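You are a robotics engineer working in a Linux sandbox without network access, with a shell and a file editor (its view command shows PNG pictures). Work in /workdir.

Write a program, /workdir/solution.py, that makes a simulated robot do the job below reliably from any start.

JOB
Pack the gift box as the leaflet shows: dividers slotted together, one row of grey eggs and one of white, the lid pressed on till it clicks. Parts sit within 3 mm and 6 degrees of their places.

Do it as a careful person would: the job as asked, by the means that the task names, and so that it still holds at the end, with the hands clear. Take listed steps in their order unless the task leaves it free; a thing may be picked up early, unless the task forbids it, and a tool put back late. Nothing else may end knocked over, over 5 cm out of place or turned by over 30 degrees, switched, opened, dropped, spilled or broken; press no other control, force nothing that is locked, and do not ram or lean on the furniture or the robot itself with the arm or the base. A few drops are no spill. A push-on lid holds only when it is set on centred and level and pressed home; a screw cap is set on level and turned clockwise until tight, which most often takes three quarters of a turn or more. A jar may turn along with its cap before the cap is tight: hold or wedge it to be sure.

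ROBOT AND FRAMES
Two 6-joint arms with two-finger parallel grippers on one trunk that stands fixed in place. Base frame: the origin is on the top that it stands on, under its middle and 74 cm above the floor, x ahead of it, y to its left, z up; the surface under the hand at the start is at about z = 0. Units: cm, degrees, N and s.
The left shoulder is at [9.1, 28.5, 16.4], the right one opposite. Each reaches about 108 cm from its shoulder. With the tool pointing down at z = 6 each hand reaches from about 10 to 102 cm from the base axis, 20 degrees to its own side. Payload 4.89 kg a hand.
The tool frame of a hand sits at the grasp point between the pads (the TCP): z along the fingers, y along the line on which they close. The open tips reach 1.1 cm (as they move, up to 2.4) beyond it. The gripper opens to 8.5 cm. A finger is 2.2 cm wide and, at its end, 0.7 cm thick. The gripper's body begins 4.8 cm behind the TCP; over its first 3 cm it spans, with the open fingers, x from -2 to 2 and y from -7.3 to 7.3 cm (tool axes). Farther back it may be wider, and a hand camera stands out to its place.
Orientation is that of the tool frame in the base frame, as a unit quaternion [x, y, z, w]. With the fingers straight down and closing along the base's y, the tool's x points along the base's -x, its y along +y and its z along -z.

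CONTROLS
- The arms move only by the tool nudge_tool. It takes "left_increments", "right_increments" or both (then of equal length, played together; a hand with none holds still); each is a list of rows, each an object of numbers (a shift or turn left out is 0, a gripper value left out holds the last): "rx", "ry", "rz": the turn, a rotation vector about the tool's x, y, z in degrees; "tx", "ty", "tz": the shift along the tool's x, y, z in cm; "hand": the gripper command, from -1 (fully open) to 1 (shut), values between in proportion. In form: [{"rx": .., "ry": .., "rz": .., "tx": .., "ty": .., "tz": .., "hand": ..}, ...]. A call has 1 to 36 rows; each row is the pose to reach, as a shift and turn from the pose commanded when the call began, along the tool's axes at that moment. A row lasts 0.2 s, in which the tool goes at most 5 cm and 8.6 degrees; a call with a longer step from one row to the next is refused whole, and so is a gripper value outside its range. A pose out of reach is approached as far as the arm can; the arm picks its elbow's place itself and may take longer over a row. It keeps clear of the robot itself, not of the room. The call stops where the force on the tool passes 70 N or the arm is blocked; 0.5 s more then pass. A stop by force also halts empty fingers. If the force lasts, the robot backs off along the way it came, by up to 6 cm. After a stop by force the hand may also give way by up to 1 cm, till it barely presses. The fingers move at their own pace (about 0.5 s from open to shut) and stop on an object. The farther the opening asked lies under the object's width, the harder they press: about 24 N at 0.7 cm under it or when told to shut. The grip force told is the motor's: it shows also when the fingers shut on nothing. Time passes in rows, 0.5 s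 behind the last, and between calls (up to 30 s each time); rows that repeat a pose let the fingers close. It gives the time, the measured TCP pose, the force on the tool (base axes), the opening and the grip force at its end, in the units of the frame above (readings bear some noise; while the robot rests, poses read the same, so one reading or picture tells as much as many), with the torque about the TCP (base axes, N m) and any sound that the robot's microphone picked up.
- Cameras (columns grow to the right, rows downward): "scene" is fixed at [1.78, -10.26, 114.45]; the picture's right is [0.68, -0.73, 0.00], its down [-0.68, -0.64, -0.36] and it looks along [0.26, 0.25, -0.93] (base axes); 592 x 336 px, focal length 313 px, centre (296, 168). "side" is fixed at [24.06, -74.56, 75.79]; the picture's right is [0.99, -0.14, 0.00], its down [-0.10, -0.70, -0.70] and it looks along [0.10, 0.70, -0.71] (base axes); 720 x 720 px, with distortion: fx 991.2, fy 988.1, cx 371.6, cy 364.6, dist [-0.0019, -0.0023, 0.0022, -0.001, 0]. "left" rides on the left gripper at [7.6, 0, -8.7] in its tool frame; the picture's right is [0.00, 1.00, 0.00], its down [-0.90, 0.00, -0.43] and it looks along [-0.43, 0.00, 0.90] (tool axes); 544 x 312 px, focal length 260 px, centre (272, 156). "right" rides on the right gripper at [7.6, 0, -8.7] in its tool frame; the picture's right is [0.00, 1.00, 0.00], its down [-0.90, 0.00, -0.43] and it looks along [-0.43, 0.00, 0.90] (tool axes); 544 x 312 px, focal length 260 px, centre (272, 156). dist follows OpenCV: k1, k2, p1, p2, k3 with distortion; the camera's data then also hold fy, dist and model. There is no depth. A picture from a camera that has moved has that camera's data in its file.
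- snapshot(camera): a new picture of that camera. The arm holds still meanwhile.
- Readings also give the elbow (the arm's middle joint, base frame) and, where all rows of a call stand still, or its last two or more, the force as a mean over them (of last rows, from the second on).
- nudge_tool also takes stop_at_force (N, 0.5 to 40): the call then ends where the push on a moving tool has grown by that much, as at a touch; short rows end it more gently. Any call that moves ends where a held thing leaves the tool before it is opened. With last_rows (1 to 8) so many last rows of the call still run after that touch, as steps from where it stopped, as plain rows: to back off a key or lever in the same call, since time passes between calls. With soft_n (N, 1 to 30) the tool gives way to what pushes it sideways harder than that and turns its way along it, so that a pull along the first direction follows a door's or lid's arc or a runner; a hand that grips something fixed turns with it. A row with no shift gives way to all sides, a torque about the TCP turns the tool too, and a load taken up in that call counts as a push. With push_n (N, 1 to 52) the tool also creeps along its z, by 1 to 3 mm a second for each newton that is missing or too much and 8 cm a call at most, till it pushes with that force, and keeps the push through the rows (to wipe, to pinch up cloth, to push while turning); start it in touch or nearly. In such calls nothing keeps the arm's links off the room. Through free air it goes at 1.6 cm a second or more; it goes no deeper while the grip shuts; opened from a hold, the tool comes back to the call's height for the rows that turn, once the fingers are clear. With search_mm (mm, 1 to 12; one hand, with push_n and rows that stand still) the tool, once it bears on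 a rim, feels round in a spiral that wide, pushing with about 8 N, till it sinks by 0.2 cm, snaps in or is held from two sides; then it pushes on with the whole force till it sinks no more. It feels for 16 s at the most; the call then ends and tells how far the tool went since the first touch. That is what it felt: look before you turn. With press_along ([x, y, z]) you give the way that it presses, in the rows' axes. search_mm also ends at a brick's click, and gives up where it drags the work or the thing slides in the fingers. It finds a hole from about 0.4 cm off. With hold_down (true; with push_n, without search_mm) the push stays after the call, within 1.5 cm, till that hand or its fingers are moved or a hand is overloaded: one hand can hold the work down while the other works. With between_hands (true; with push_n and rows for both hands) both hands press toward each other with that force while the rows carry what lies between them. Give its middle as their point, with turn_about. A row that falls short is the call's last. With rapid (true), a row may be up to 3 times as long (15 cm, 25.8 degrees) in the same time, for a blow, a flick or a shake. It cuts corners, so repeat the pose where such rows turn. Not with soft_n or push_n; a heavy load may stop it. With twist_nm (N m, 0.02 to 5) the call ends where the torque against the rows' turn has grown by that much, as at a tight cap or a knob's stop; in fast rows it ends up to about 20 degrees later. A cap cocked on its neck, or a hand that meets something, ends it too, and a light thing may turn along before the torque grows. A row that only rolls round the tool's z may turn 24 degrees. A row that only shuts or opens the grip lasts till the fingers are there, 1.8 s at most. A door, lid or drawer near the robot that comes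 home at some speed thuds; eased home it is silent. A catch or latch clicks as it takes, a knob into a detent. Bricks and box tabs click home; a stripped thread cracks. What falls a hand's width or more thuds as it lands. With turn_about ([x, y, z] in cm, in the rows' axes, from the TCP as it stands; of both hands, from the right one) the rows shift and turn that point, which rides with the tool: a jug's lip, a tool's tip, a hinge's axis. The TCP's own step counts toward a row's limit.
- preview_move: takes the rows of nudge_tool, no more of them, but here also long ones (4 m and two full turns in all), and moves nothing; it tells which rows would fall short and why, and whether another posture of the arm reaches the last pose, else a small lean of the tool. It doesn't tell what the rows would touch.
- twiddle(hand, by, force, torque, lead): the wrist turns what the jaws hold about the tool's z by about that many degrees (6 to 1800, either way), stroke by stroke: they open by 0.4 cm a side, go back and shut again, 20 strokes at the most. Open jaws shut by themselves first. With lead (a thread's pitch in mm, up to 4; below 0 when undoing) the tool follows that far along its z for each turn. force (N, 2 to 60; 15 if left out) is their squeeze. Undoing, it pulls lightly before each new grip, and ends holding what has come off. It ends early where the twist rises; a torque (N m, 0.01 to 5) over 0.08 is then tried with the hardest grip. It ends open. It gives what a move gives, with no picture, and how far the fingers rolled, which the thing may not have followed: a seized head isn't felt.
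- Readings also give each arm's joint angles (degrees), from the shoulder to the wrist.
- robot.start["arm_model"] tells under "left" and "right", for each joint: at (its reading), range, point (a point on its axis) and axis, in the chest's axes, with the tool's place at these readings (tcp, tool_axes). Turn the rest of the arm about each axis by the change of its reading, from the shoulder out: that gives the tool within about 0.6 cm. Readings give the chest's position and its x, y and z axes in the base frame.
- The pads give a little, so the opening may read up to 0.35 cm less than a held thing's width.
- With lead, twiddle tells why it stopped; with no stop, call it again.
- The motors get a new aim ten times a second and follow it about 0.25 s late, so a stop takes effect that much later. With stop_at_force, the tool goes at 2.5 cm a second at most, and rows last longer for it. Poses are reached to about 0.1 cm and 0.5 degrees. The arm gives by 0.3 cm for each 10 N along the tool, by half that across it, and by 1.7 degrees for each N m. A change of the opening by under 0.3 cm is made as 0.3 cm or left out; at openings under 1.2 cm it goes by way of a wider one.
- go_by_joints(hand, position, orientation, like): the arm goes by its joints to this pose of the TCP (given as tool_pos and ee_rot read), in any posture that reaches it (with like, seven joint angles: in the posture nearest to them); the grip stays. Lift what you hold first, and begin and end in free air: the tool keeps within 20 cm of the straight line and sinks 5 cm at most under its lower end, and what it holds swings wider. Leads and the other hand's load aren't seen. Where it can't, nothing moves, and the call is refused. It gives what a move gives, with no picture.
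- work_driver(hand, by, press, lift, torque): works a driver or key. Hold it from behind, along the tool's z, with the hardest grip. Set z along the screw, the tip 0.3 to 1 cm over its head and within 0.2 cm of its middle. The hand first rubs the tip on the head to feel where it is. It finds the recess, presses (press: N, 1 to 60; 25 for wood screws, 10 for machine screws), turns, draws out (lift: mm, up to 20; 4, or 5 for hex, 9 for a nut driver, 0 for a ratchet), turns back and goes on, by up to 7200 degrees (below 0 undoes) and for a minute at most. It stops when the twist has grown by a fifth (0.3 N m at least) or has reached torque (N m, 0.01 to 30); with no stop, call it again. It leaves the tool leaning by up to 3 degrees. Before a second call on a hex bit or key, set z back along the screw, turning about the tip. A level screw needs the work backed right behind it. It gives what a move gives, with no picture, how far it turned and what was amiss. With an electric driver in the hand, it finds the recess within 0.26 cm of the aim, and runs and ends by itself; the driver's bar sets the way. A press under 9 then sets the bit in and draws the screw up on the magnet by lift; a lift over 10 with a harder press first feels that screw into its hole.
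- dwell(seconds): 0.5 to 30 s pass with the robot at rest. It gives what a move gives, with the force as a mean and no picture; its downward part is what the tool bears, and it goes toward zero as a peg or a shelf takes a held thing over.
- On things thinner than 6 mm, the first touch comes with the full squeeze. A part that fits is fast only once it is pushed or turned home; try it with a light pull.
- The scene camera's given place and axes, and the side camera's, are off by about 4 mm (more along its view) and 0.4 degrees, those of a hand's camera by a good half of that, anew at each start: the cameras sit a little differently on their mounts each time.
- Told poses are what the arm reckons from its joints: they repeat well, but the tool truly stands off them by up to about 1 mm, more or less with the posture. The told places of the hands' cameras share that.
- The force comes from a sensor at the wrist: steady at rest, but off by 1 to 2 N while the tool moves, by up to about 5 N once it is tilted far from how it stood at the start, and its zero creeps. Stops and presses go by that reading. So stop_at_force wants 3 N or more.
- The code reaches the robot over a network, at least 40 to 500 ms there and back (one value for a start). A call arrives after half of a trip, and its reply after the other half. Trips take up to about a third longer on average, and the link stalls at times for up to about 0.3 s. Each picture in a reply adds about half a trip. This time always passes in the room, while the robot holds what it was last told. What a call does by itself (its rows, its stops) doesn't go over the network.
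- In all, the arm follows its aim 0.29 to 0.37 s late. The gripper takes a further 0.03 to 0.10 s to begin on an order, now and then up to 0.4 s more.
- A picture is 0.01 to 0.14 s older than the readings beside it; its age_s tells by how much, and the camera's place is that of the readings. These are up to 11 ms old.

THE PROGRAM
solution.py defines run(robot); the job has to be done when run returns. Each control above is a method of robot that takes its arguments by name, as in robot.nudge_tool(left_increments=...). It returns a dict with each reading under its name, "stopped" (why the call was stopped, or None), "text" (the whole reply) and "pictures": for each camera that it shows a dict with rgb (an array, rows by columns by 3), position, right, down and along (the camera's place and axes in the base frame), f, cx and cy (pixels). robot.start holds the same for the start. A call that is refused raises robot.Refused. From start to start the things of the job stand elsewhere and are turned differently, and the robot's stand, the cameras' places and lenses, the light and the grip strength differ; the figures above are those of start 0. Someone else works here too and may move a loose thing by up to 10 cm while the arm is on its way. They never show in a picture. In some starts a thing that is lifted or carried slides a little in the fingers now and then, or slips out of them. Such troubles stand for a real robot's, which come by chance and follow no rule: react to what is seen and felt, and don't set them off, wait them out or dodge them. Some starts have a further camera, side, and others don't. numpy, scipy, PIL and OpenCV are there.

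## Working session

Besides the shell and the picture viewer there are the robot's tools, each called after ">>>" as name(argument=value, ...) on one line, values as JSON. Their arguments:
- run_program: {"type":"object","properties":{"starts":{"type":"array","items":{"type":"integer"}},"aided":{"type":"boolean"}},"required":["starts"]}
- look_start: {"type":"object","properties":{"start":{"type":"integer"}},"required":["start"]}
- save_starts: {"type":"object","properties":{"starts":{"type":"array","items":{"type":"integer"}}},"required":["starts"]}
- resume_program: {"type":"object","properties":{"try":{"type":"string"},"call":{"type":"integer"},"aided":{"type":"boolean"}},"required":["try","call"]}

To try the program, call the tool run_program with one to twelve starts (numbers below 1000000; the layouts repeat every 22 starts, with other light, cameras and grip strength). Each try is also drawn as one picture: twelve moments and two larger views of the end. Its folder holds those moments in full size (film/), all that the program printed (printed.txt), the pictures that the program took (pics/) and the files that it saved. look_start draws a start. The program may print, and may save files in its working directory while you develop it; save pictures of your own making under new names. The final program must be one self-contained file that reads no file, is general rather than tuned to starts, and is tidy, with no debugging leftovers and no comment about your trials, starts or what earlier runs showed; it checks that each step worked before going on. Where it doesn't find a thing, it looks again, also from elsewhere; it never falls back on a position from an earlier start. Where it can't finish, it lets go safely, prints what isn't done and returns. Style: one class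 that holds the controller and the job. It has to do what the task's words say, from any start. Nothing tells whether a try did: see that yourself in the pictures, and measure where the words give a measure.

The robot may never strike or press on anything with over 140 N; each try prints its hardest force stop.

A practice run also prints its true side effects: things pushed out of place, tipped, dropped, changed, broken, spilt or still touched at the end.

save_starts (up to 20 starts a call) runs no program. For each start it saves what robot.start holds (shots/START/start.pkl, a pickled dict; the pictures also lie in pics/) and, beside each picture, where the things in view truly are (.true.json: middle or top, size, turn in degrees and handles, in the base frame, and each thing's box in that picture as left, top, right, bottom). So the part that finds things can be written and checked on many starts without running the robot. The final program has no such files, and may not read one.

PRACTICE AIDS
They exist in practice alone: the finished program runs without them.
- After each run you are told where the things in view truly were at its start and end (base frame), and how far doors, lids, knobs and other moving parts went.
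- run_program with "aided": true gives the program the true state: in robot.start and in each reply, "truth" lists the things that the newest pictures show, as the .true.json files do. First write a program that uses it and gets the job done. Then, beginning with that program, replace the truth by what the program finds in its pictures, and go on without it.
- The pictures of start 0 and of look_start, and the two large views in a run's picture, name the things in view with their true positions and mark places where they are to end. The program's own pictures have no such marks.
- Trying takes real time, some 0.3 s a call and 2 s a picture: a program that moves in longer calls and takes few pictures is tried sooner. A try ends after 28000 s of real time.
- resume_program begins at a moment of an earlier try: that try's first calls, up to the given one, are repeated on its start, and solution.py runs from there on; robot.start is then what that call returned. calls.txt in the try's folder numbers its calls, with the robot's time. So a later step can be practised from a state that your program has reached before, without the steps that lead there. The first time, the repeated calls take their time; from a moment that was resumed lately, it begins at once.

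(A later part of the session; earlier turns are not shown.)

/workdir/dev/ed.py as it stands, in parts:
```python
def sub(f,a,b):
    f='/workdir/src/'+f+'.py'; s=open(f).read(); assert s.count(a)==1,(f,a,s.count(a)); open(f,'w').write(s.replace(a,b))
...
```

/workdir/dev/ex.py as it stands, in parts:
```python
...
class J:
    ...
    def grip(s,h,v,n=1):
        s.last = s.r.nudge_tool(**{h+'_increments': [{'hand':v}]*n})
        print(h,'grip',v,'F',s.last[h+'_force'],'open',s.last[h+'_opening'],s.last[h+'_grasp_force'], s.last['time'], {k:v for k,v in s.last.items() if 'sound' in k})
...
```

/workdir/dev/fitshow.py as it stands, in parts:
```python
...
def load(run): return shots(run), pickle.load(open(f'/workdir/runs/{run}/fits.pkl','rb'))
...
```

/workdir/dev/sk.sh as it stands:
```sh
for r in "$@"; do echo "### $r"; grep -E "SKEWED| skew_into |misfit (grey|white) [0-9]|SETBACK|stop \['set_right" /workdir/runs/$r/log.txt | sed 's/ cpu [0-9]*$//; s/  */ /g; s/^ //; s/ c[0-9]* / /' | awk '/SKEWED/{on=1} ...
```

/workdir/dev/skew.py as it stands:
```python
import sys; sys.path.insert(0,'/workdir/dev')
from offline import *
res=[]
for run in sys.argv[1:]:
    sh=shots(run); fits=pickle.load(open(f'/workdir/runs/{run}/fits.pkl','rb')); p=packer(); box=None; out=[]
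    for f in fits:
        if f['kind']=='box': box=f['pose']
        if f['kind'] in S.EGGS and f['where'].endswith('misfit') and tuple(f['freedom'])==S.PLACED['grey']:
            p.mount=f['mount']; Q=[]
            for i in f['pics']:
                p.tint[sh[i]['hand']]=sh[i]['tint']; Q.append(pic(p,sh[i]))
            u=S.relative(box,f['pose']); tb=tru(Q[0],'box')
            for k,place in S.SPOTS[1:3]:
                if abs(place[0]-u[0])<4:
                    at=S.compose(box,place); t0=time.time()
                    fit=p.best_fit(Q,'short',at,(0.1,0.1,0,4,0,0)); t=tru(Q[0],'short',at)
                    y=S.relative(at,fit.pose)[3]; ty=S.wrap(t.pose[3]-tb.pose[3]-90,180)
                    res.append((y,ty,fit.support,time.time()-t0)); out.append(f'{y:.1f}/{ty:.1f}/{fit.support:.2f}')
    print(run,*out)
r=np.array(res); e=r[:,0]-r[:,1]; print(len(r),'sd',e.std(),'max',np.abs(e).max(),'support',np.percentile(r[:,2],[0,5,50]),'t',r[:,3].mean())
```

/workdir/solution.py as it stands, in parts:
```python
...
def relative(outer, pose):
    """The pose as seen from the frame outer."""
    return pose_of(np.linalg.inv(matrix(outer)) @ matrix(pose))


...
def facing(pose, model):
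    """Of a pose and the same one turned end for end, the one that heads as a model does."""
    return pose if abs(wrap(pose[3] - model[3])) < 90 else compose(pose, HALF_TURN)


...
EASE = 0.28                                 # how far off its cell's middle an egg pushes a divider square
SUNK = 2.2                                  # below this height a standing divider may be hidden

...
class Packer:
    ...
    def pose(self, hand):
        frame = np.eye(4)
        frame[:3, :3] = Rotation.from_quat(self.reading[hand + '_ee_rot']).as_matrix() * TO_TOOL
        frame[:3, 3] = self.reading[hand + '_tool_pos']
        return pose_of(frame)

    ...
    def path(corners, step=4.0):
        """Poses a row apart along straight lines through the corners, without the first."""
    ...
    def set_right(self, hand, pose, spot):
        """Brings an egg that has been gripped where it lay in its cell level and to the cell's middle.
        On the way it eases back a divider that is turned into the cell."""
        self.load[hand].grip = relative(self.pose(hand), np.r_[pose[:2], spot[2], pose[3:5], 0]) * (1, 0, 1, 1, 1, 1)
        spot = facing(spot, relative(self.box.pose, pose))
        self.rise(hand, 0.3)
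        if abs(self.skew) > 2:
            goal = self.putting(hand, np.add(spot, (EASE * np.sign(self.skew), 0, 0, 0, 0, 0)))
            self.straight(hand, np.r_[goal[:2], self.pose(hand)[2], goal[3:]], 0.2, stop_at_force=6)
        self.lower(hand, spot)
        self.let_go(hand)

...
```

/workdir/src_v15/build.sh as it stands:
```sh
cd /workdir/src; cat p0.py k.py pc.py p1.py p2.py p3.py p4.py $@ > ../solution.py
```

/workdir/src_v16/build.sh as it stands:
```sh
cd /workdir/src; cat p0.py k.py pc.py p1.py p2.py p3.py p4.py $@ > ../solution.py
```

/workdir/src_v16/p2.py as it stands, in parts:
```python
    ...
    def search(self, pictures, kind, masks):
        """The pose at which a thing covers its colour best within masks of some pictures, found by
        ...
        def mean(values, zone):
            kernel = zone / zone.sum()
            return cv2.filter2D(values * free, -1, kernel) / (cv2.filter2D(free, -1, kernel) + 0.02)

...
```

>>> run_program(starts=[103,106,111,113], aided=true)

```text
start 103: the program ran to its end; ended at 1898 s after 704 calls; force stops 0; side effects: none; picture: runs/028_start103/film.png
truly, at the start (base frame, cm): gift box middle [32.5, -0.6, 1.7], turned -94.0 degrees; long divider middle [48.4, -24.0, 2.4], turned -90.0 degrees; short divider middle [40.0, -24.0, 2.4], turned -90.0 degrees; short divider middle [44.2, -24.0, 2.4], turned -90.0 degrees; grey duck egg middle [18.4, -6.1, 2.3], turned 82.0 degrees; grey duck egg middle [29.7, 44.4, 2.3], turned 46.0 degrees; grey duck egg middle [43.9, -0.3, 2.3], turned -57.0 degrees; white duck egg middle [45.8, 9.1, 2.3], turned -165.0 degrees; white duck egg middle [7.5, 26.7, 2.3], turned 112.0 degrees; white duck egg middle [50.0, 17.7, 2.3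], turned -75.0 degrees; clear lid middle [19.9, -23.6, 3.1], turned 33.0 degrees; leaflet middle [61.7, -11.1, 13.3], turned -89.0 degrees; divider stand middle [44.2, -24.0, 1.0], turned -90.0 degrees; egg flat middle [32.2, 27.0, 0.6], turned -90.0 degrees
truly, at the end (base frame, cm): gift box middle [32.6, -0.8, 1.7], turned -94.0 degrees; long divider middle [32.7, -0.8, 1.8], turned -94.0 degrees; short divider middle [32.4, -3.9, 1.8], turned -5.0 degrees; short divider middle [32.8, 2.3, 1.8], turned -5.0 degrees; grey duck egg middle [30.4, 5.7, 2.7], turned 89.0 degrees; grey duck egg middle [29.8, -0.6, 2.7], turned 86.0 degrees; grey duck egg middle [29.5, -6.9, 2.7], turned -94.0 degrees; white duck egg middle [34.9, -7.2, 2.7], turned -96.0 degrees; white duck egg middle [35.1, -0.9, 2.7], turned 86.0 degrees; white duck egg middle [35.7, 5.2, 2.7], turned -93.0 degrees; clear lid middle [19.9, -23.6, 3.1], turned 33.0 degrees; divider stand middle [44.2, -24.0, 1.0], turned -90.0 degrees; egg flat middle [32.2, 27.0, 0.6], turned -90.0 degrees; leaflet middle [61.7, -11.1, 13.3], turned -89.0 degrees
Not done: lid

start 106: the program ran to its end; ended at 2159 s after 856 calls; force stops 0; side effects: none; picture: runs/028_start106/film.png
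truly, at the start (base frame, cm): gift box middle [21.8, 1.4, 1.7], turned 21.0 degrees; long divider middle [43.2, -23.4, 2.4], turned -88.0 degrees; short divider middle [34.8, -23.7, 2.4], turned -88.0 degrees; short divider middle [39.0, -23.6, 2.4], turned -88.0 degrees; grey duck egg middle [50.3, 26.0, 2.3], turned 53.0 degrees; grey duck egg middle [41.7, 7.0, 2.3], turned -43.0 degrees; grey duck egg middle [35.5, 46.8, 2.3], turned 162.0 degrees; white duck egg middle [14.3, 18.3, 2.3], turned -132.0 degrees; white duck egg middle [54.8, 36.7, 2.3], turned 109.0 degrees; white duck egg middle [19.0, 26.8, 2.3], turned 167.0 degrees; clear lid middle [11.6, -24.9, 3.1], turned 1.0 degrees; leaflet middle [62.7, -2.4, 13.3], turned -87.0 degrees; divider stand middle [39.0, -23.6, 1.0], turned -88.0 degrees; egg flat middle [32.2, 27.0, 0.6], turned -90.0 degrees
truly, at the end (base frame, cm): gift box middle [21.9, 1.5, 1.7], turned 20.0 degrees; long divider middle [21.9, 1.5, 1.8], turned -160.0 degrees; short divider middle [19.0, 0.4, 1.8], turned -68.0 degrees; short divider middle [24.9, 2.6, 1.8], turned -69.0 degrees; grey duck egg middle [16.9, -3.0, 2.7], turned 21.0 degrees; grey duck egg middle [28.6, 1.1, 2.7], turned 20.0 degrees; grey duck egg middle [22.7, -0.9, 2.7], turned -158.0 degrees; white duck egg middle [15.2, 1.8, 2.7], turned 22.0 degrees; white duck egg middle [26.9, 6.2, 2.7], turned 21.0 degrees; white duck egg middle [20.9, 4.0, 2.7], turned -161.0 degrees; clear lid middle [11.6, -24.9, 3.1], turned 1.0 degrees; egg flat middle [32.2, 27.0, 0.6], turned -90.0 degrees; divider stand middle [39.0, -23.6, 1.0], turned -88.0 degrees
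Not done: lid

start 111: the program ran to its end; ended at 1942 s after 721 calls; force stops 0; side effects: none; picture: runs/028_start111/film.png
truly, at the start (base frame, cm): gift box middle [28.3, -1.4, 1.7], turned 2.0 degrees; long divider middle [44.3, -29.5, 2.4], turned -90.0 degrees; short divider middle [35.9, -29.5, 2.4], turned -90.0 degrees; short divider middle [40.1, -29.5, 2.4], turned -90.0 degrees; grey duck egg middle [39.9, 25.4, 2.3], turned 89.0 degrees; grey duck egg middle [27.0, 39.6, 2.3], turned 31.0 degrees; grey duck egg middle [10.6, -7.8, 2.3], turned -10.0 degrees; white duck egg middle [43.3, 21.6, 2.3], turned -57.0 degrees; white duck egg middle [44.0, 34.5, 2.3], turned 26.0 degrees; white duck egg middle [36.0, -14.1, 2.3], turned -46.0 degrees; clear lid middle [16.4, -24.7, 3.1], turned -29.0 degrees; leaflet middle [58.6, -2.7, 13.3], turned -89.0 degrees; divider stand middle [40.1, -29.5, 1.0], turned -90.0 degrees; egg flat middle [27.2, 22.0, 0.6], turned -90.0 degrees
truly, at the end (base frame, cm): gift box middle [28.4, -1.2, 1.7], turned 1.0 degrees; long divider middle [28.4, -1.2, 1.8], turned -179.0 degrees; short divider middle [25.3, -1.3, 1.8], turned -89.0 degrees; short divider middle [31.5, -1.1, 1.8], turned -87.0 degrees; grey duck egg middle [28.5, -4.0, 2.7], turned 179.0 degrees; grey duck egg middle [34.8, -3.7, 2.7], turned 3.0 degrees; grey duck egg middle [22.2, -3.9, 2.7], turned 0.0 degrees; white duck egg middle [34.7, 1.4, 2.7], turned -2.0 degrees; white duck egg middle [28.3, 1.4, 2.7], turned 2.0 degrees; white duck egg middle [22.1, 1.4, 2.7], turned 2.0 degrees; clear lid middle [16.4, -24.7, 3.1], turned -29.0 degrees; egg flat middle [27.2, 22.0, 0.6], turned -90.0 degrees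; leaflet middle [58.6, -2.7, 13.3], turned -89.0 degrees; purple lollipop middle [34.4, 80.9, 5.1], turned -90.0 degrees; orange lollipop middle [29.6, 80.9, 5.1], turned -90.0 degrees; red lollipop middle [34.6, 85.9, 5.1], turned -90.0 degrees
Not done: lid

start 113: the program ran to its end; ended at 2319 s after 972 calls; force stops 0; side effects: none; picture: runs/028_start113/film.png
truly, at the start (base frame, cm): gift box middle [33.4, -4.1, 1.7], turned 178.0 degrees; long divider middle [49.0, -31.8, 2.4], turned -88.0 degrees; short divider middle [40.6, -32.1, 2.4], turned -88.0 degrees; short divider middle [44.8, -32.0, 2.4], turned -88.0 degrees; grey duck egg middle [11.9, 23.1, 2.3], turned 127.0 degrees; grey duck egg middle [43.3, 35.4, 2.3], turned 123.0 degrees; grey duck egg middle [18.7, 3.2, 2.3], turned 86.0 degrees; white duck egg middle [47.5, 6.7, 2.3], turned -17.0 degrees; white duck egg middle [10.9, 8.5, 2.3], turned -77.0 degrees; white duck egg middle [33.5, -25.0, 2.3], turned -6.0 degrees; clear lid middle [25.4, -40.1, 3.1], turned -40.0 degrees; leaflet middle [63.7, -7.1, 13.3], turned -93.0 degrees; divider stand middle [44.8, -32.0, 1.0], turned -88.0 degrees; egg flat middle [32.2, 17.0, 0.6], turned -90.0 degrees
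truly, at the end (base frame, cm): gift box middle [33.5, -4.1, 1.7], turned 178.0 degrees; long divider middle [33.5, -4.1, 1.8], turned -2.0 degrees; short divider middle [30.3, -4.0, 1.8], turned -92.0 degrees; short divider middle [36.6, -4.2, 1.8], turned -92.0 degrees; grey duck egg middle [33.5, -1.4, 2.7], turned 178.0 degrees; grey duck egg middle [27.3, -1.3, 2.7], turned 173.0 degrees; grey duck egg middle [39.9, -1.7, 2.7], turned 2.0 degrees; white duck egg middle [27.2, -6.5, 2.7], turned 1.0 degrees; white duck egg middle [33.4, -6.7, 2.7], turned 0.0 degrees; white duck egg middle [39.6, -7.0, 2.7], turned 0.0 degrees; clear lid middle [25.4, -40.1, 3.1], turned -40.0 degrees; egg flat middle [32.2, 17.0, 0.6], turned -90.0 degrees; leaflet middle [63.7, -7.1, 13.3], turned -93.0 degrees; divider stand middle [44.8, -32.0, 1.0], turned -87.0 degrees
Not done: lid
```

```bash
cd /workdir; sh dev/sk.sh 028_start103 028_start106 028_start111 028_start113
```

```text
### 028_start103
1064.7 p124 SKEWED [6.26 -2.62] -1.0 0.68 [-0.02 0.08 0.00 -0.00] [-0.08 0.02 0.00 -7.00]
1129.8 p132 skew_into -6.4 true [-0.02 0.08 0.00 -0.00] [-0.08 0.02 0.00 -7.00]
1129.8 p132 misfit grey 1.07 [0.02 0.04 0.05 -2.23 0.00 0.00] true [0.07 0.03 0.05 -3.00]
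1363.3 p159 SKEWED [0.00 2.62] 1 0.80 [-0.02 0.08 0.00 -0.00] [-0.08 -0.08 0.00 -9.00]
1428.5 p167 skew_into -8.5 true [-0.02 0.08 0.00 -0.00] [-0.08 -0.08 0.00 -9.00]
1428.5 p167 misfit grey 1.41 [0.21 0.01 0.08 1.71 0.00 0.00] true [0.27 0.04 0.05 -0.00]
1492.3 p174 misfit grey 0.63 [0.02 0.09 0.07 3.76 0.00 0.00] true [0.07 0.03 0.05 3.00]
1630.0 p190 misfit white 0.63 [-0.18 -0.04 0.06 0.45 0.00 0.00] true [-0.12 0.01 0.05 -0.00]
### 028_start106
1090.3 p137 SKEWED [6.26 2.62] -1.0 0.66 [-0.01 0.07 0.00 1.00] [0.04 0.03 0.00 5.00]
1157.6 p145 misfit grey 0.78 [-0.02 0.08 0.01 -4.68 0.00 0.00] true [0.01 -0.01 0.05 -2.00]
1256.5 p156 skew_into 4.2 true [-0.01 0.07 0.00 1.00] [0.04 0.03 0.00 5.00]
1256.5 p156 misfit grey 0.70 [-0.10 0.04 0.01 -0.86 0.00 0.00] true [0.01 0.04 0.05 -2.00]
1318.7 p163 misfit grey 0.86 [0.01 -0.04 -0.03 5.18 0.00 0.00] true [0.07 -0.09 0.05 4.00]
1379.6 p170 skew_into 2.1 true [0.09 0.03 0.00 1.00] [0.01 -0.07 0.00 1.00]
1504.7 p186 SKEWED [6.26 2.62] -1.0 0.74 [-0.01 0.07 0.00 1.00] [0.04 0.03 0.00 5.00]
1571.4 p194 misfit grey 1.60 [-0.14 -0.01 0.01 -9.62 0.00 0.00] true [-0.12 -0.07 0.05 -7.00]
1637.5 p201 misfit grey 0.89 [0.04 0.01 0.01 -5.33 0.00 0.00] true [0.11 -0.04 0.05 -2.00]
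1703.5 p208 misfit grey 0.85 [0.02 -0.00 -0.03 -5.09 0.00 0.00] true [0.07 -0.14 0.05 -3.00]
1801.0 p219 skew_into 4.7 true [-0.01 0.07 0.00 1.00] [0.04 0.03 0.00 5.00]
1801.0 p219 misfit grey 0.78 [-0.09 -0.09 -0.02 -3.19 0.00 0.00] true [-0.02 -0.06 0.05 -1.00]
1864.0 p226 skew_into 2.8 true [-0.01 0.07 0.00 1.00] [0.04 0.03 0.00 2.00]
### 028_start111
1084.6 p136 SETBACK in ['grasp'] the grey egg was moved
1326.5 p164 SKEWED [-6.26 -2.62] 1.0 0.77 [-0.05 -0.03 0.00 6.00] [-0.05 0.03 0.00 0.00]
1361.4 p168 skew_into 6.6 true [-0.05 -0.03 0.00 6.00] [-0.05 0.03 0.00 0.00]
1361.4 p168 misfit grey 1.11 [0.04 -0.01 0.14 2.98 0.00 0.00] true [0.00 -0.01 0.05 3.00]
1425.9 p175 skew_into 2.3 true [-0.05 -0.03 0.00 2.00] [-0.05 0.03 0.00 0.00]
1530.5 p187 misfit white 0.61 [0.08 -0.13 0.05 -3.69 0.00 0.00] true [0.01 -0.17 0.05 -4.00]
1597.4 p194 misfit white 0.64 [-0.07 0.05 0.05 -3.87 0.00 0.00] true [-0.18 0.13 0.05 -5.00]
1701.3 p206 skew_into 2.2 true [-0.05 -0.03 0.00 2.00] [0.05 0.03 0.00 0.00]
1805.7 p218 misfit white 0.83 [-0.08 0.05 0.07 -4.99 0.00 0.00] true [-0.18 0.13 0.05 -5.00]
### 028_start113
991.7 p130 SKEWED [-6.26 -2.62] 1.0 0.75 [-0.01 -0.03 0.00 9.00] [0.01 0.03 0.00 -1.00]
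1020.0 p134 skew_into 8.6 true [-0.01 -0.03 0.00 9.00] [0.01 0.03 0.00 -1.00]
1020.0 p134 misfit grey 1.43 [-0.05 0.05 0.05 -3.77 0.00 0.00] true [-0.14 0.06 0.05 -5.00]
1078.5 p141 skew_into 2.5 true [-0.01 -0.03 0.00 3.00] [0.01 0.03 0.00 -1.00]
1078.5 p141 misfit grey 0.87 [0.05 -0.03 0.08 -5.25 0.00 0.00] true [-0.03 -0.04 0.05 -6.00]
1136.8 p148 skew_into 2.3 true [-0.01 -0.03 0.00 3.00] [0.01 0.03 0.00 -1.00]
1136.8 p148 misfit grey 0.74 [0.12 0.00 0.06 -4.47 0.00 0.00] true [0.06 0.07 0.05 -5.00]
1287.7 p167 misfit white 0.66 [-0.04 -0.02 0.04 3.99 0.00 0.00] true [-0.05 -0.00 0.05 3.00]
1350.7 p175 skew_into -3.1 true [-0.01 -0.03 0.00 3.00] [0.01 0.03 0.00 -1.00]
1350.7 p175 misfit white 0.84 [0.25 -0.01 0.02 3.65 0.00 0.00] true [0.19 -0.07 0.05 3.00]
1409.6 p182 misfit white 0.64 [-0.00 0.03 0.06 3.83 0.00 0.00] true [-0.01 0.02 0.05 3.00]
1436.2 p186 SKEWED [6.26 -2.62] -1.0 0.68 [-0.01 0.07 0.00 0.00] [0.00 0.13 0.00 -8.00]
1464.5 p190 misfit grey 0.83 [0.12 -0.01 0.08 -5.00 0.00 0.00] true [0.06 0.07 0.05 -5.00]
1551.6 p201 skew_into -7.5 true [-0.01 0.07 0.00 0.00] [0.00 0.13 0.00 -8.00]
1551.6 p201 misfit grey 1.24 [0.04 0.06 0.06 0.07 0.00 0.00] true [0.05 0.00 0.05 0.00]
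1609.7 p208 skew_into -2.2 true [-0.01 0.07 0.00 0.00] [0.00 0.13 0.00 -3.00]
1609.7 p208 misfit grey 0.69 [0.01 0.06 0.05 4.13 0.00 0.00] true [0.05 0.00 0.05 4.00]
1672.7 p216 misfit white 0.67 [-0.03 -0.01 0.05 4.03 0.00 0.00] true [-0.05 -0.00 0.05 3.00]
1759.5 p227 misfit white 0.67 [-0.05 -0.06 0.06 4.00 0.00 0.00] true [-0.06 -0.07 0.05 3.00]
1815.3 p234 misfit white 0.85 [-0.04 -0.01 0.06 5.11 0.00 0.00] true [-0.06 -0.07 0.05 4.00]
1902.9 p245 skew_into 2.4 true [-0.01 0.07 0.00 0.00] [0.00 0.13 0.00 -3.00]
1902.9 p245 misfit white 0.71 [-0.19 0.01 0.03 4.26 0.00 0.00] true [-0.21 0.01 0.05 4.00]
1992.5 p256 misfit grey 0.62 [-0.04 0.03 0.03 -3.74 0.00 0.00] true [-0.14 0.06 0.05 -4.00]
2080.1 p267 misfit grey 0.64 [0.01 0.06 0.10 3.82 0.00 0.00] true [0.05 0.00 0.05 4.00]
2136.8 p274 misfit grey 0.87 [-0.07 0.05 0.04 5.22 0.00 0.00] true [-0.05 -0.00 0.05 5.00]
2193.3 p281 misfit grey 0.79 [0.03 0.06 0.09 4.75 0.00 0.00] true [0.05 0.00 0.05 4.00]
```

```bash
cd /workdir; cat > dev/sr.py <<'EOF'
import re,sys,glob,numpy as np
w=lambda a,p:(a+p/2)%p-p/2
rows=[]
for f in sorted(glob.glob('/workdir/runs/0[2-9]*/log.txt')):
    if len(sys.argv)>1 and f.split('/')[-2][:3]<sys.argv[1]: continue
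    last=None; g=None; ch=None
    for l in open(f):
        m=re.search(r'misfit (grey|white) ([\d.]+) \[(.*?)\] true \[(.*?)\]',l)
        if m:
            est=list(map(float,m[3].split())); tr=list(map(float,m[4].split()))
            if g is not None and abs(g[4])<40: rows.append((cell,w(g[3],180),g[4],g[2],op,w(last[3],180) if last else 0,w(est[3],180),tr[3],tr[0],tr[1],int(f.split('/')[-2][:3]),int(f.split('start')[1].split('/')[0])))
            last=est; g=None
        m=re.search(r'grasp opening ([\d.]+) \[(.*?)\]',l)
        if m and float(m[1])>3.2: g=list(map(float,m[2].split())); op=float(m[1]); cell=1
        if ' lift opening' in l: cell=0
        if 'SKEWED' in l or 'SETBACK' in l or 'PITCH' in l: g=None
r=np.array(rows); np.set_printoptions(suppress=True,precision=2,linewidth=150)
for cell in (0,1):
    q=r[r[:,0]==cell]; print('in cell' if cell else 'fresh',len(q))
    for t in (-90,-65,-40,-20,0,20,40,65,90):
        s=q[np.abs(q[:,1]-t)<10]
        if len(s): print(f'  turn {t:4d} n {len(s):3d} op {s[:,4].mean():.2f} true yaw mean {s[:,7].mean():5.1f} sd {s[:,7].std():4.1f} est mean {s[:,6].mean():5.1f} sd {s[:,6].std():4.1f}  pos rms {np.sqrt((s[:,8]**2+s[:,9]**2).mean()):.2f}')
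q=r[(r[:,0]==1)&(r[:,11]==113)]; print(q[:,1:8])
EOF
python3 dev/sr.py
```

```text
fresh 108
  turn  -90 n   1 op 5.33 true yaw mean   2.0 sd  0.0 est mean   3.9 sd  0.0  pos rms 1.13
  turn  -40 n   3 op 4.39 true yaw mean  -7.3 sd  6.3 est mean  -7.0 sd  5.7  pos rms 0.11
  turn  -20 n   2 op 4.63 true yaw mean   0.0 sd  2.0 est mean   0.6 sd  3.0  pos rms 0.09
  turn    0 n 100 op 4.41 true yaw mean   0.1 sd  2.4 est mean   0.4 sd  2.7  pos rms 0.13
  turn   40 n   1 op 4.12 true yaw mean   2.0 sd  0.0 est mean   2.3 sd  0.0  pos rms 0.16
  turn   90 n   1 op 5.32 true yaw mean  -3.0 sd  0.0 est mean  -4.2 sd  0.0  pos rms 0.37
in cell 96
  turn  -65 n   2 op 4.58 true yaw mean  -0.5 sd  0.5 est mean  -0.1 sd  0.1  pos rms 0.09
  turn  -40 n  31 op 3.91 true yaw mean   2.8 sd  1.6 est mean   3.3 sd  1.6  pos rms 0.10
  turn  -20 n   1 op 3.91 true yaw mean   0.0 sd  0.0 est mean   0.1 sd  0.0  pos rms 0.17
  turn    0 n  37 op 3.80 true yaw mean   0.1 sd  4.3 est mean   0.7 sd  4.1  pos rms 0.24
  turn   40 n  23 op 3.97 true yaw mean  -3.1 sd  2.2 est mean  -3.2 sd  1.7  pos rms 0.12
  turn   65 n   1 op 4.48 true yaw mean  -1.0 sd  0.0 est mean  -3.5 sd  0.0  pos rms 0.11
  turn   90 n   1 op 4.40 true yaw mean  -2.0 sd  0.0 est mean  -1.4 sd  0.0  pos rms 0.06
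[[-39.77  -0.07  -3.17   3.92   5.92   3.06   2.  ]
 [ 40.18   0.11  -3.12   3.96  -3.77  -5.25  -6.  ]
 [ 38.79   0.36  -3.14   3.88  -5.25  -4.47  -5.  ]
 [-40.28  -0.05  -3.09   3.96   3.61   3.99   3.  ]
 [-39.61  -0.11  -3.06   4.     3.65   3.83   3.  ]
 [ 38.42  -0.39  -3.14   3.92  -5.    -3.55  -4.  ]
 [-39.14   0.04  -3.09   3.96   0.07   4.13   4.  ]
 [-39.2    0.07  -3.02   4.04   4.03   3.48   3.  ]
 [-38.43  -0.04  -3.08   3.96   4.     5.11   4.  ]
 [-39.3    0.    -3.07   4.     5.11   2.7    2.  ]
 [-38.68   0.    -3.1    4.     4.26   2.7    2.  ]
 [ 39.91  -0.24  -3.11   3.96  -3.74  -3.36  -5.  ]
 [-38.77  -0.18  -3.07   3.96   3.82   5.22   5.  ]
 [-39.74  -0.04  -3.12   3.96   5.22   4.75   4.  ]]
```

```bash
cd /workdir; cat > /tmp/e.py <<'EOF'
import sys; sys.path.insert(0,'/workdir/dev')
from ed import *
sub('k',"SUNK = 2.2 ","SWIVEL = 3.0                                # how far jaws turn an egg that they grip askew\nSUNK = 2.2 ")
sub('p4',"""        self.load[hand].grip = relative(self.pose(hand), np.r_[pose[:2], spot[2], pose[3:5], 0]) * (1, 0, 1, 1, 1, 1)
        spot = facing(spot, relative(self.box.pose, pose))
""","""        grip = relative(self.pose(hand), np.r_[pose[:2], spot[2], pose[3:5], 0]) * (1, 0, 1, 1, 1, 1)
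        grip[3] -= SWIVEL * np.sin(np.radians(2 * grip[3]))
        self.load[hand].grip, spot = grip, facing(spot, relative(self.box.pose, pose))
""")
EOF
python3 /tmp/e.py; sh src/build.sh; awk 'length>120' solution.py; sh src/build.sh dbg.py skew.py; python3 -c "import solution"
```

```text
(no output)
```

>>> run_program(starts=[113,111], aided=true)

```text
start 113: the program ran to its end; ended at 1775 s after 723 calls; force stops 0; side effects: none; picture: runs/029_start113/film.png
truly, at the start (base frame, cm): gift box middle [33.4, -4.1, 1.7], turned 178.0 degrees; long divider middle [49.0, -31.8, 2.4], turned -88.0 degrees; short divider middle [40.6, -32.1, 2.4], turned -88.0 degrees; short divider middle [44.8, -32.0, 2.4], turned -88.0 degrees; grey duck egg middle [11.9, 23.1, 2.3], turned 127.0 degrees; grey duck egg middle [43.3, 35.4, 2.3], turned 123.0 degrees; grey duck egg middle [18.7, 3.2, 2.3], turned 86.0 degrees; white duck egg middle [47.5, 6.7, 2.3], turned -17.0 degrees; white duck egg middle [10.9, 8.5, 2.3], turned -77.0 degrees; white duck egg middle [33.5, -25.0, 2.3], turned -6.0 degrees; clear lid middle [25.4, -40.1, 3.1], turned -40.0 degrees; leaflet middle [63.7, -7.1, 13.3], turned -93.0 degrees; divider stand middle [44.8, -32.0, 1.0], turned -88.0 degrees; egg flat middle [32.2, 17.0, 0.6], turned -90.0 degrees
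truly, at the end (base frame, cm): gift box middle [33.6, -4.1, 1.7], turned 178.0 degrees; long divider middle [33.7, -4.0, 1.8], turned -2.0 degrees; short divider middle [30.5, -3.9, 1.8], turned -91.0 degrees; short divider middle [36.8, -4.2, 1.8], turned -90.0 degrees; grey duck egg middle [33.7, -1.4, 2.7], turned -180.0 degrees; grey duck egg middle [27.4, -1.2, 2.7], turned 177.0 degrees; grey duck egg middle [40.0, -1.6, 2.7], turned 1.0 degrees; white duck egg middle [27.4, -6.5, 2.7], turned -3.0 degrees; white duck egg middle [33.6, -6.7, 2.7], turned -2.0 degrees; white duck egg middle [39.9, -6.9, 2.7], turned 0.0 degrees; clear lid middle [25.4, -40.1, 3.1], turned -40.0 degrees; egg flat middle [32.2, 17.0, 0.6], turned -90.0 degrees; leaflet middle [63.7, -7.1, 13.3], turned -93.0 degrees; divider stand middle [44.8, -32.0, 1.0], turned -88.0 degrees
Setback: the short divider is no longer where it was seen.
Not done: lid

start 111: the program ran to its end; ended at 2443 s after 877 calls; force stops 0; side effects: none; picture: runs/029_start111/film.png
truly, at the start (base frame, cm): gift box middle [28.3, -1.4, 1.7], turned 2.0 degrees; long divider middle [44.3, -29.5, 2.4], turned -90.0 degrees; short divider middle [35.9, -29.5, 2.4], turned -90.0 degrees; short divider middle [40.1, -29.5, 2.4], turned -90.0 degrees; grey duck egg middle [39.9, 25.4, 2.3], turned 89.0 degrees; grey duck egg middle [27.0, 39.6, 2.3], turned 31.0 degrees; grey duck egg middle [10.6, -7.8, 2.3], turned -10.0 degrees; white duck egg middle [43.3, 21.6, 2.3], turned -57.0 degrees; white duck egg middle [44.0, 34.5, 2.3], turned 26.0 degrees; white duck egg middle [36.0, -14.1, 2.3], turned -46.0 degrees; clear lid middle [16.4, -24.7, 3.1], turned -29.0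 degrees; leaflet middle [58.6, -2.7, 13.3], turned -89.0 degrees; divider stand middle [40.1, -29.5, 1.0], turned -90.0 degrees; egg flat middle [27.2, 22.0, 0.6], turned -90.0 degrees
truly, at the end (base frame, cm): gift box middle [34.9, -7.3, 1.7], turned 23.0 degrees; long divider middle [34.8, -7.4, 1.8], turned -158.0 degrees; short divider middle [31.9, -8.6, 1.8], turned -66.0 degrees; short divider middle [37.8, -6.2, 1.8], turned -69.0 degrees; grey duck egg middle [30.2, -12.2, 2.7], turned 22.0 degrees; grey duck egg middle [41.7, -7.3, 2.7], turned 25.0 degrees; grey duck egg middle [35.9, -9.8, 2.7], turned 22.0 degrees; white duck egg middle [39.6, -2.5, 2.7], turned 23.0 degrees; white duck egg middle [28.1, -7.3, 2.7], turned 23.0 degrees; white duck egg middle [33.9, -4.9, 2.7], turned 25.0 degrees; clear lid middle [16.4, -24.7, 3.1], turned -29.0 degrees; leaflet middle [58.6, -2.7, 13.3], turned -89.0 degrees; egg flat middle [27.2, 22.0, 0.6], turned -90.0 degrees; divider stand middle [40.0, -29.5, 1.0], turned -91.0 degrees
Setback: the box is not seen clearly.
Setback: the box is not seen clearly.
Setback: there is no free way for the right arm.
Not done: lid
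```

```bash
cd /workdir; python3 dev/sr.py 029; sh dev/sk.sh 029_start113 029_start111
```

```text
fresh 12
  turn  -20 n   1 op 4.61 true yaw mean   0.0 sd  0.0 est mean  -0.2 sd  0.0  pos rms 0.03
  turn    0 n  11 op 4.42 true yaw mean  -0.2 sd  2.0 est mean  -0.4 sd  2.3  pos rms 0.12
in cell 8
  turn  -40 n   4 op 4.03 true yaw mean  -1.0 sd  0.7 est mean  -0.4 sd  0.5  pos rms 0.10
  turn    0 n   1 op 3.84 true yaw mean   0.0 sd  0.0 est mean  -0.6 sd  0.0  pos rms 0.08
  turn   40 n   2 op 4.03 true yaw mean  -0.5 sd  0.5 est mean  -0.3 sd  0.4  pos rms 0.06
  turn   65 n   1 op 4.56 true yaw mean   2.0 sd  0.0 est mean   2.5 sd  0.0  pos rms 0.03
[[-38.81  -0.36  -3.02   4.     3.76   0.53   0.  ]
 [-37.41  -0.36  -3.11   4.    -0.44  -0.83  -2.  ]
 [ 38.77   0.03  -3.06   4.    -2.98  -0.61  -1.  ]]
### 029_start113
231.8 p30 SETBACK in ['fill', 'grasp'] the short divider is no longer where it was seen
1071.7 p139 SKEWED [6.26 2.62] -1.0 0.79 [0.09 -0.02 0.00 0.00] [0.01 0.03 0.00 8.00]
1162.6 p151 skew_into 7.9 true [0.09 -0.02 0.00 0.00] [0.01 0.03 0.00 8.00]
1162.6 p151 misfit grey 1.31 [-0.17 0.12 -0.00 -0.44 0.00 0.00] true [-0.20 0.17 0.05 -1.00]
1342.0 p174 SKEWED [0.00 2.62] -1 0.71 [0.09 0.08 0.00 8.00] [0.01 -0.07 0.00 2.00]
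1370.3 p178 skew_into 7.2 true [0.09 0.08 0.00 8.00] [0.01 -0.07 0.00 2.00]
1370.3 p178 misfit grey 1.20 [-0.15 0.08 0.02 -2.98 0.00 0.00] true [-0.24 0.15 0.05 -3.00]
### 029_start111
203.0 p25 SETBACK in ['fill', 'align', 'measure'] the box is not seen clearly
321.9 p41 SETBACK in ['fill', 'align', 'measure'] the box is not seen clearly
452.0 p51 SETBACK in ['fill', 'align'] there is no free way for the right arm
1522.6 p170 SKEWED [-6.26 2.62] 1.0 0.71 [0.03 -0.12 0.00 -5.00] [-0.01 -0.10 0.00 1.00]
1621.5 p182 skew_into -5.3 true [0.03 -0.12 0.00 -5.00] [-0.01 -0.10 0.00 1.00]
1621.5 p182 misfit grey 0.89 [0.12 0.07 0.00 -0.91 0.00 0.00] true [0.14 0.13 0.05 -1.00]
1831.5 p205 SKEWED [0.00 -2.62] 1 0.78 [0.12 -0.03 0.00 -2.00] [0.02 -0.14 0.00 8.00]
1930.2 p217 skew_into 8.5 true [0.12 -0.03 0.00 -2.00] [0.02 -0.14 0.00 8.00]
1930.2 p217 misfit grey 1.41 [-0.02 0.01 0.01 -0.19 0.00 0.00] true [0.02 -0.02 0.05 -1.00]
2069.0 p232 misfit white 0.98 [0.29 -0.02 0.01 -1.50 0.00 0.00] true [0.31 -0.06 0.05 -1.00]
2169.3 p243 misfit white 0.80 [0.01 0.03 0.03 4.78 0.00 0.00] true [-0.02 0.02 0.05 5.00]
```

```bash
cd /workdir; cat dev/moved.py | head -30; OMP_NUM_THREADS=1 python3 dev/moved.py 029_start111 2>&1 | head -12 | cut -c1-220; OMP_NUM_THREADS=1 python3 dev/moved.py 024_start66 2>&1 | grep -i box | head -5 | cut -c1-220; awk '$1>150 && $1<520' runs/029_start111/log.txt | grep -v "^        " | grep -v locate | cut -c1-170 | head -50
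```

```text
import sys; sys.path.insert(0,'/workdir/dev')
from offline import *
for run in sys.argv[1:]:
    sh=shots(run); last={}; out=[]
    for i,s in enumerate(sh):
        for t in s['reading']['truth'] or []:
            if t['name'] in('leaflet','egg flat','divider stand','gift box'):
                c=np.r_[t['centre'][:2],t['yaw']]; o=last.setdefault(t['name'],(c,i))
                if np.hypot(*(c-o[0])[:2])>(0.25 if t['name']=='leaflet' else .7): out.append(f"   {t['name']} p{o[1]}..{i} t{s['reading']['time']:.0f} {s['label']} {o[0]} -> {c}"); last[t['name']]=(c,i)
                else: last[t['name']]=(o[0],i)
    print(run,*out[:6],sep='\n')
029_start111
   gift box p41..42 t347 fill/study [28.3 -1.4  2. ] -> [34.7 -7.4 23. ]
   gift box p33..34 t275 fill/align [ 30.4   0.1 103. ] -> [  28.6    4.6 -168. ]
 150.6 c46 p18     fill/approach long n1 OK 0.70 [44.3 -29.5 2.5 -90.1 0.0 0.2] err [-0.05 -0.05 0.10 -0.14] tilt 0
 154.8 c48 p19     fill/grasp long n1 OK 0.66 [44.3 -29.4 2.5 -89.9 0.0 0.2] err [-0.05 -0.02 0.10 0.09] tilt 0
 161.6 c51 p19 grasp opening 0.28 [1.95 0.00 -2.39 -0.00 0.09 0.00] cpu 0
 164.2 c52 p19 lift opening 0.28 cpu 0
 181.7 c58 p21     align/measure box n1 OK 1.00 [28.3 -1.3 0.0 -178.1 0.0 0.0] err [0.01 -0.05 0.00 -0.09] tilt 0
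 181.7 c58 p21     align/measure box n1 OK 0.74 [28.2 -1.4 0.0 -178.0 0.0 0.0] err [0.11 -0.01 0.00 -0.01] tilt 0
 181.7 c58 p21     align/measure long n2 OK 0.87 [28.0 -1.4 9.7 -177.6 0.2 -0.6] err [0.11 -0.04 0.03 0.37] tilt 1
 186.3 c61 p23     align/measure box n1 OK 0.96 [28.3 -1.3 0.0 -178.0 0.0 0.0] err [0.00 -0.06 0.00 -0.02] tilt 0
 186.3 c61 p23     align/measure box n1 OK 0.74 [28.2 -1.4 0.0 -178.1 0.0 0.0] err [0.10 0.01 0.00 -0.07] tilt 0
 186.3 c61 p23     align/measure long n2 OK 0.68 [28.3 -1.3 5.4 -178.2 -0.4 -0.4] err [0.08 -0.00 -0.09 -0.17] tilt 0
 197.3 c66 p23     stop ['lower'] right {'stop_at_force': 6} [30.52 -1.24 5.99 -177.82 -0.24 0.80]  
 197.3 c66 p23 lower False off [-0.18 -0.01 1.61 0.08 -0.29 -0.14] cpu 0
 203.0 c71 p25     align/measure box n1 NO 0.27 [28.9 -1.3 0.0 -178.4 0.0 0.0] err [-0.37 -0.08 -6.40 -0.45] tilt 1
 203.0 c71 p25     align/measure box n1 NO 0.20 [28.9 -1.7 0.0 -178.4 0.0 0.0] err [-0.36 0.34 -6.40 -0.44] tilt 1
 203.0 c71 p25 SETBACK in ['fill', 'align', 'measure'] the box is not seen clearly
 220.5 c75 p25     stop ['free_hands'] right {'stop_at_force': 4} [44.25 -27.55 6.54 -89.68 -0.08 -0.24]  
 236.6 c83 p28 take_stock 
 236.6 c83 p28 choose long right grip [1.9 -0.0 2.4 180.0 0.0 0.0] play 2.0 cost -8.3 direct True cpu 1
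 261.9 c90 p31 take_stock 
 261.9 c90 p31 choose long right grip [-1.9 0.0 2.4 0.0 0.0 0.0] play 2.0 cost -8.3 direct True cpu 1
 261.9 c90 p31 choose long right grip [-1.9 0.0 2.4 0.0 0.0 0.0] play 2.0 cost -8.3 direct True cpu 1
 277.8 c93 p32     fill/approach long n1 OK 0.89 [44.2 -29.2 2.6 90.0 -0.0 -0.0] err [0.10 0.02 0.15 -0.01] tilt 0
 281.9 c95 p33     fill/grasp long n1 OK 0.80 [44.2 -29.2 2.6 90.1 -0.0 0.2] err [0.11 0.03 0.15 0.06] tilt 0
 288.8 c98 p33 grasp opening 0.28 [1.97 0.00 -2.37 0.00 -0.29 0.00] cpu 0
 291.3 c99 p33 lift opening 0.28 cpu 0
 297.9 c103 p35     align/measure box n1 OK 1.00 [28.4 -1.3 0.0 -177.7 0.0 0.0] err [0.06 -0.02 0.00 0.26] tilt 0
 297.9 c103 p35     align/measure box n1 OK 0.57 [28.5 -1.3 0.0 -177.6 0.0 0.0] err [0.04 0.04 0.00 0.43] tilt 0
 297.9 c103 p35     align/measure long n2 OK 0.81 [28.2 -1.4 9.5 1.9 -0.0 0.1] err [-0.01 0.01 -0.24 -0.06] tilt 0
 302.6 c106 p37     align/measure box n1 OK 0.99 [28.5 -1.3 0.0 -177.6 0.0 0.0] err [0.02 -0.03 0.00 0.38] tilt 0
 302.6 c106 p37     align/measure box n1 OK 0.69 [28.5 -1.3 0.0 -177.3 0.0 0.0] err [0.02 0.00 0.00 0.65] tilt 0
 302.6 c106 p37     align/measure long n2 OK 0.92 [28.5 -1.2 5.9 2.3 -1.1 3.5] err [0.12 0.06 0.12 0.34] tilt 0
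 305.7 c109 p39     align/measure box n1 OK 0.98 [28.4 -1.3 0.0 -177.6 0.0 0.0] err [0.05 -0.00 0.00 0.40] tilt 0
 305.7 c109 p39     align/measure box n1 OK 0.75 [28.5 -1.3 0.0 -177.3 0.0 0.0] err [0.04 0.01 0.00 0.71] tilt 0
 305.7 c109 p39     align/measure long n2 OK 0.90 [28.5 -1.2 5.6 3.0 -0.3 -0.3] err [0.06 0.09 0.31 1.00] tilt 4
 316.3 c114 p39     stop ['lower'] right {'stop_at_force': 6} [26.47 -1.31 5.78 1.46 1.07 -3.31]  
 316.3 c114 p39 lower False off [-0.08 0.03 1.72 -0.20 -0.54 -0.18] cpu 0
 321.9 c119 p41     align/measure box n1 NO 0.28 [28.0 -1.3 0.0 -177.4 0.0 0.0] err [0.42 -0.09 -6.30 -0.35] tilt 1
 321.9 c119 p41     align/measure box n1 NO 0.20 [28.0 -1.6 0.0 -177.3 0.0 0.0] err [0.42 0.22 -6.30 -0.35] tilt 1
 321.9 c119 p41 SETBACK in ['fill', 'align', 'measure'] the box is not seen clearly
 333.7 c122 p41     stop ['free_hands'] right {'stop_at_force': 4} [44.21 -31.11 5.13 90.16 0.41 -0.08]  
 357.7 c131 p44 take_stock 
 357.7 c131 p44 choose long right grip [2.3 -0.0 2.3 180.0 -12.0 0.0] play 2.0 cost -4.3 direct True cpu 1
 390.4 c138 p47 take_stock 
 390.4 c138 p47 choose long right grip [-2.3 0.0 2.3 0.0 -12.0 0.0] play 2.0 cost -4.2 direct True cpu 1
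 390.4 c138 p47 choose long right grip [-2.3 0.0 2.3 0.0 -12.0 0.0] play 2.0 cost -4.2 direct True cpu 1
 412.6 c142 p48     fill/approach long n1 OK 0.72 [44.2 -29.0 2.5 -90.1 0.0 -0.3] err [-0.01 -0.01 0.11 -0.13] tilt 0
 416.9 c144 p49     fill/grasp long n1 OK 0.79 [44.2 -29.0 2.5 -90.0 0.0 -0.1] err [-0.02 0.01 0.10 -0.04] tilt 0
 423.6 c147 p49 grasp opening 0.32 [1.72 -0.00 -2.69 0.00 11.70 0.00] cpu 0
 426.0 c148 p49 lift opening 0.32 cpu 0
 452.0 c156 p51     align/measure box n1 NO 0.01 [28.4 -1.3 0.0 -177.6 0.0 0.0] err [3.37 -8.07 0.00 -20.62] tilt 0
```

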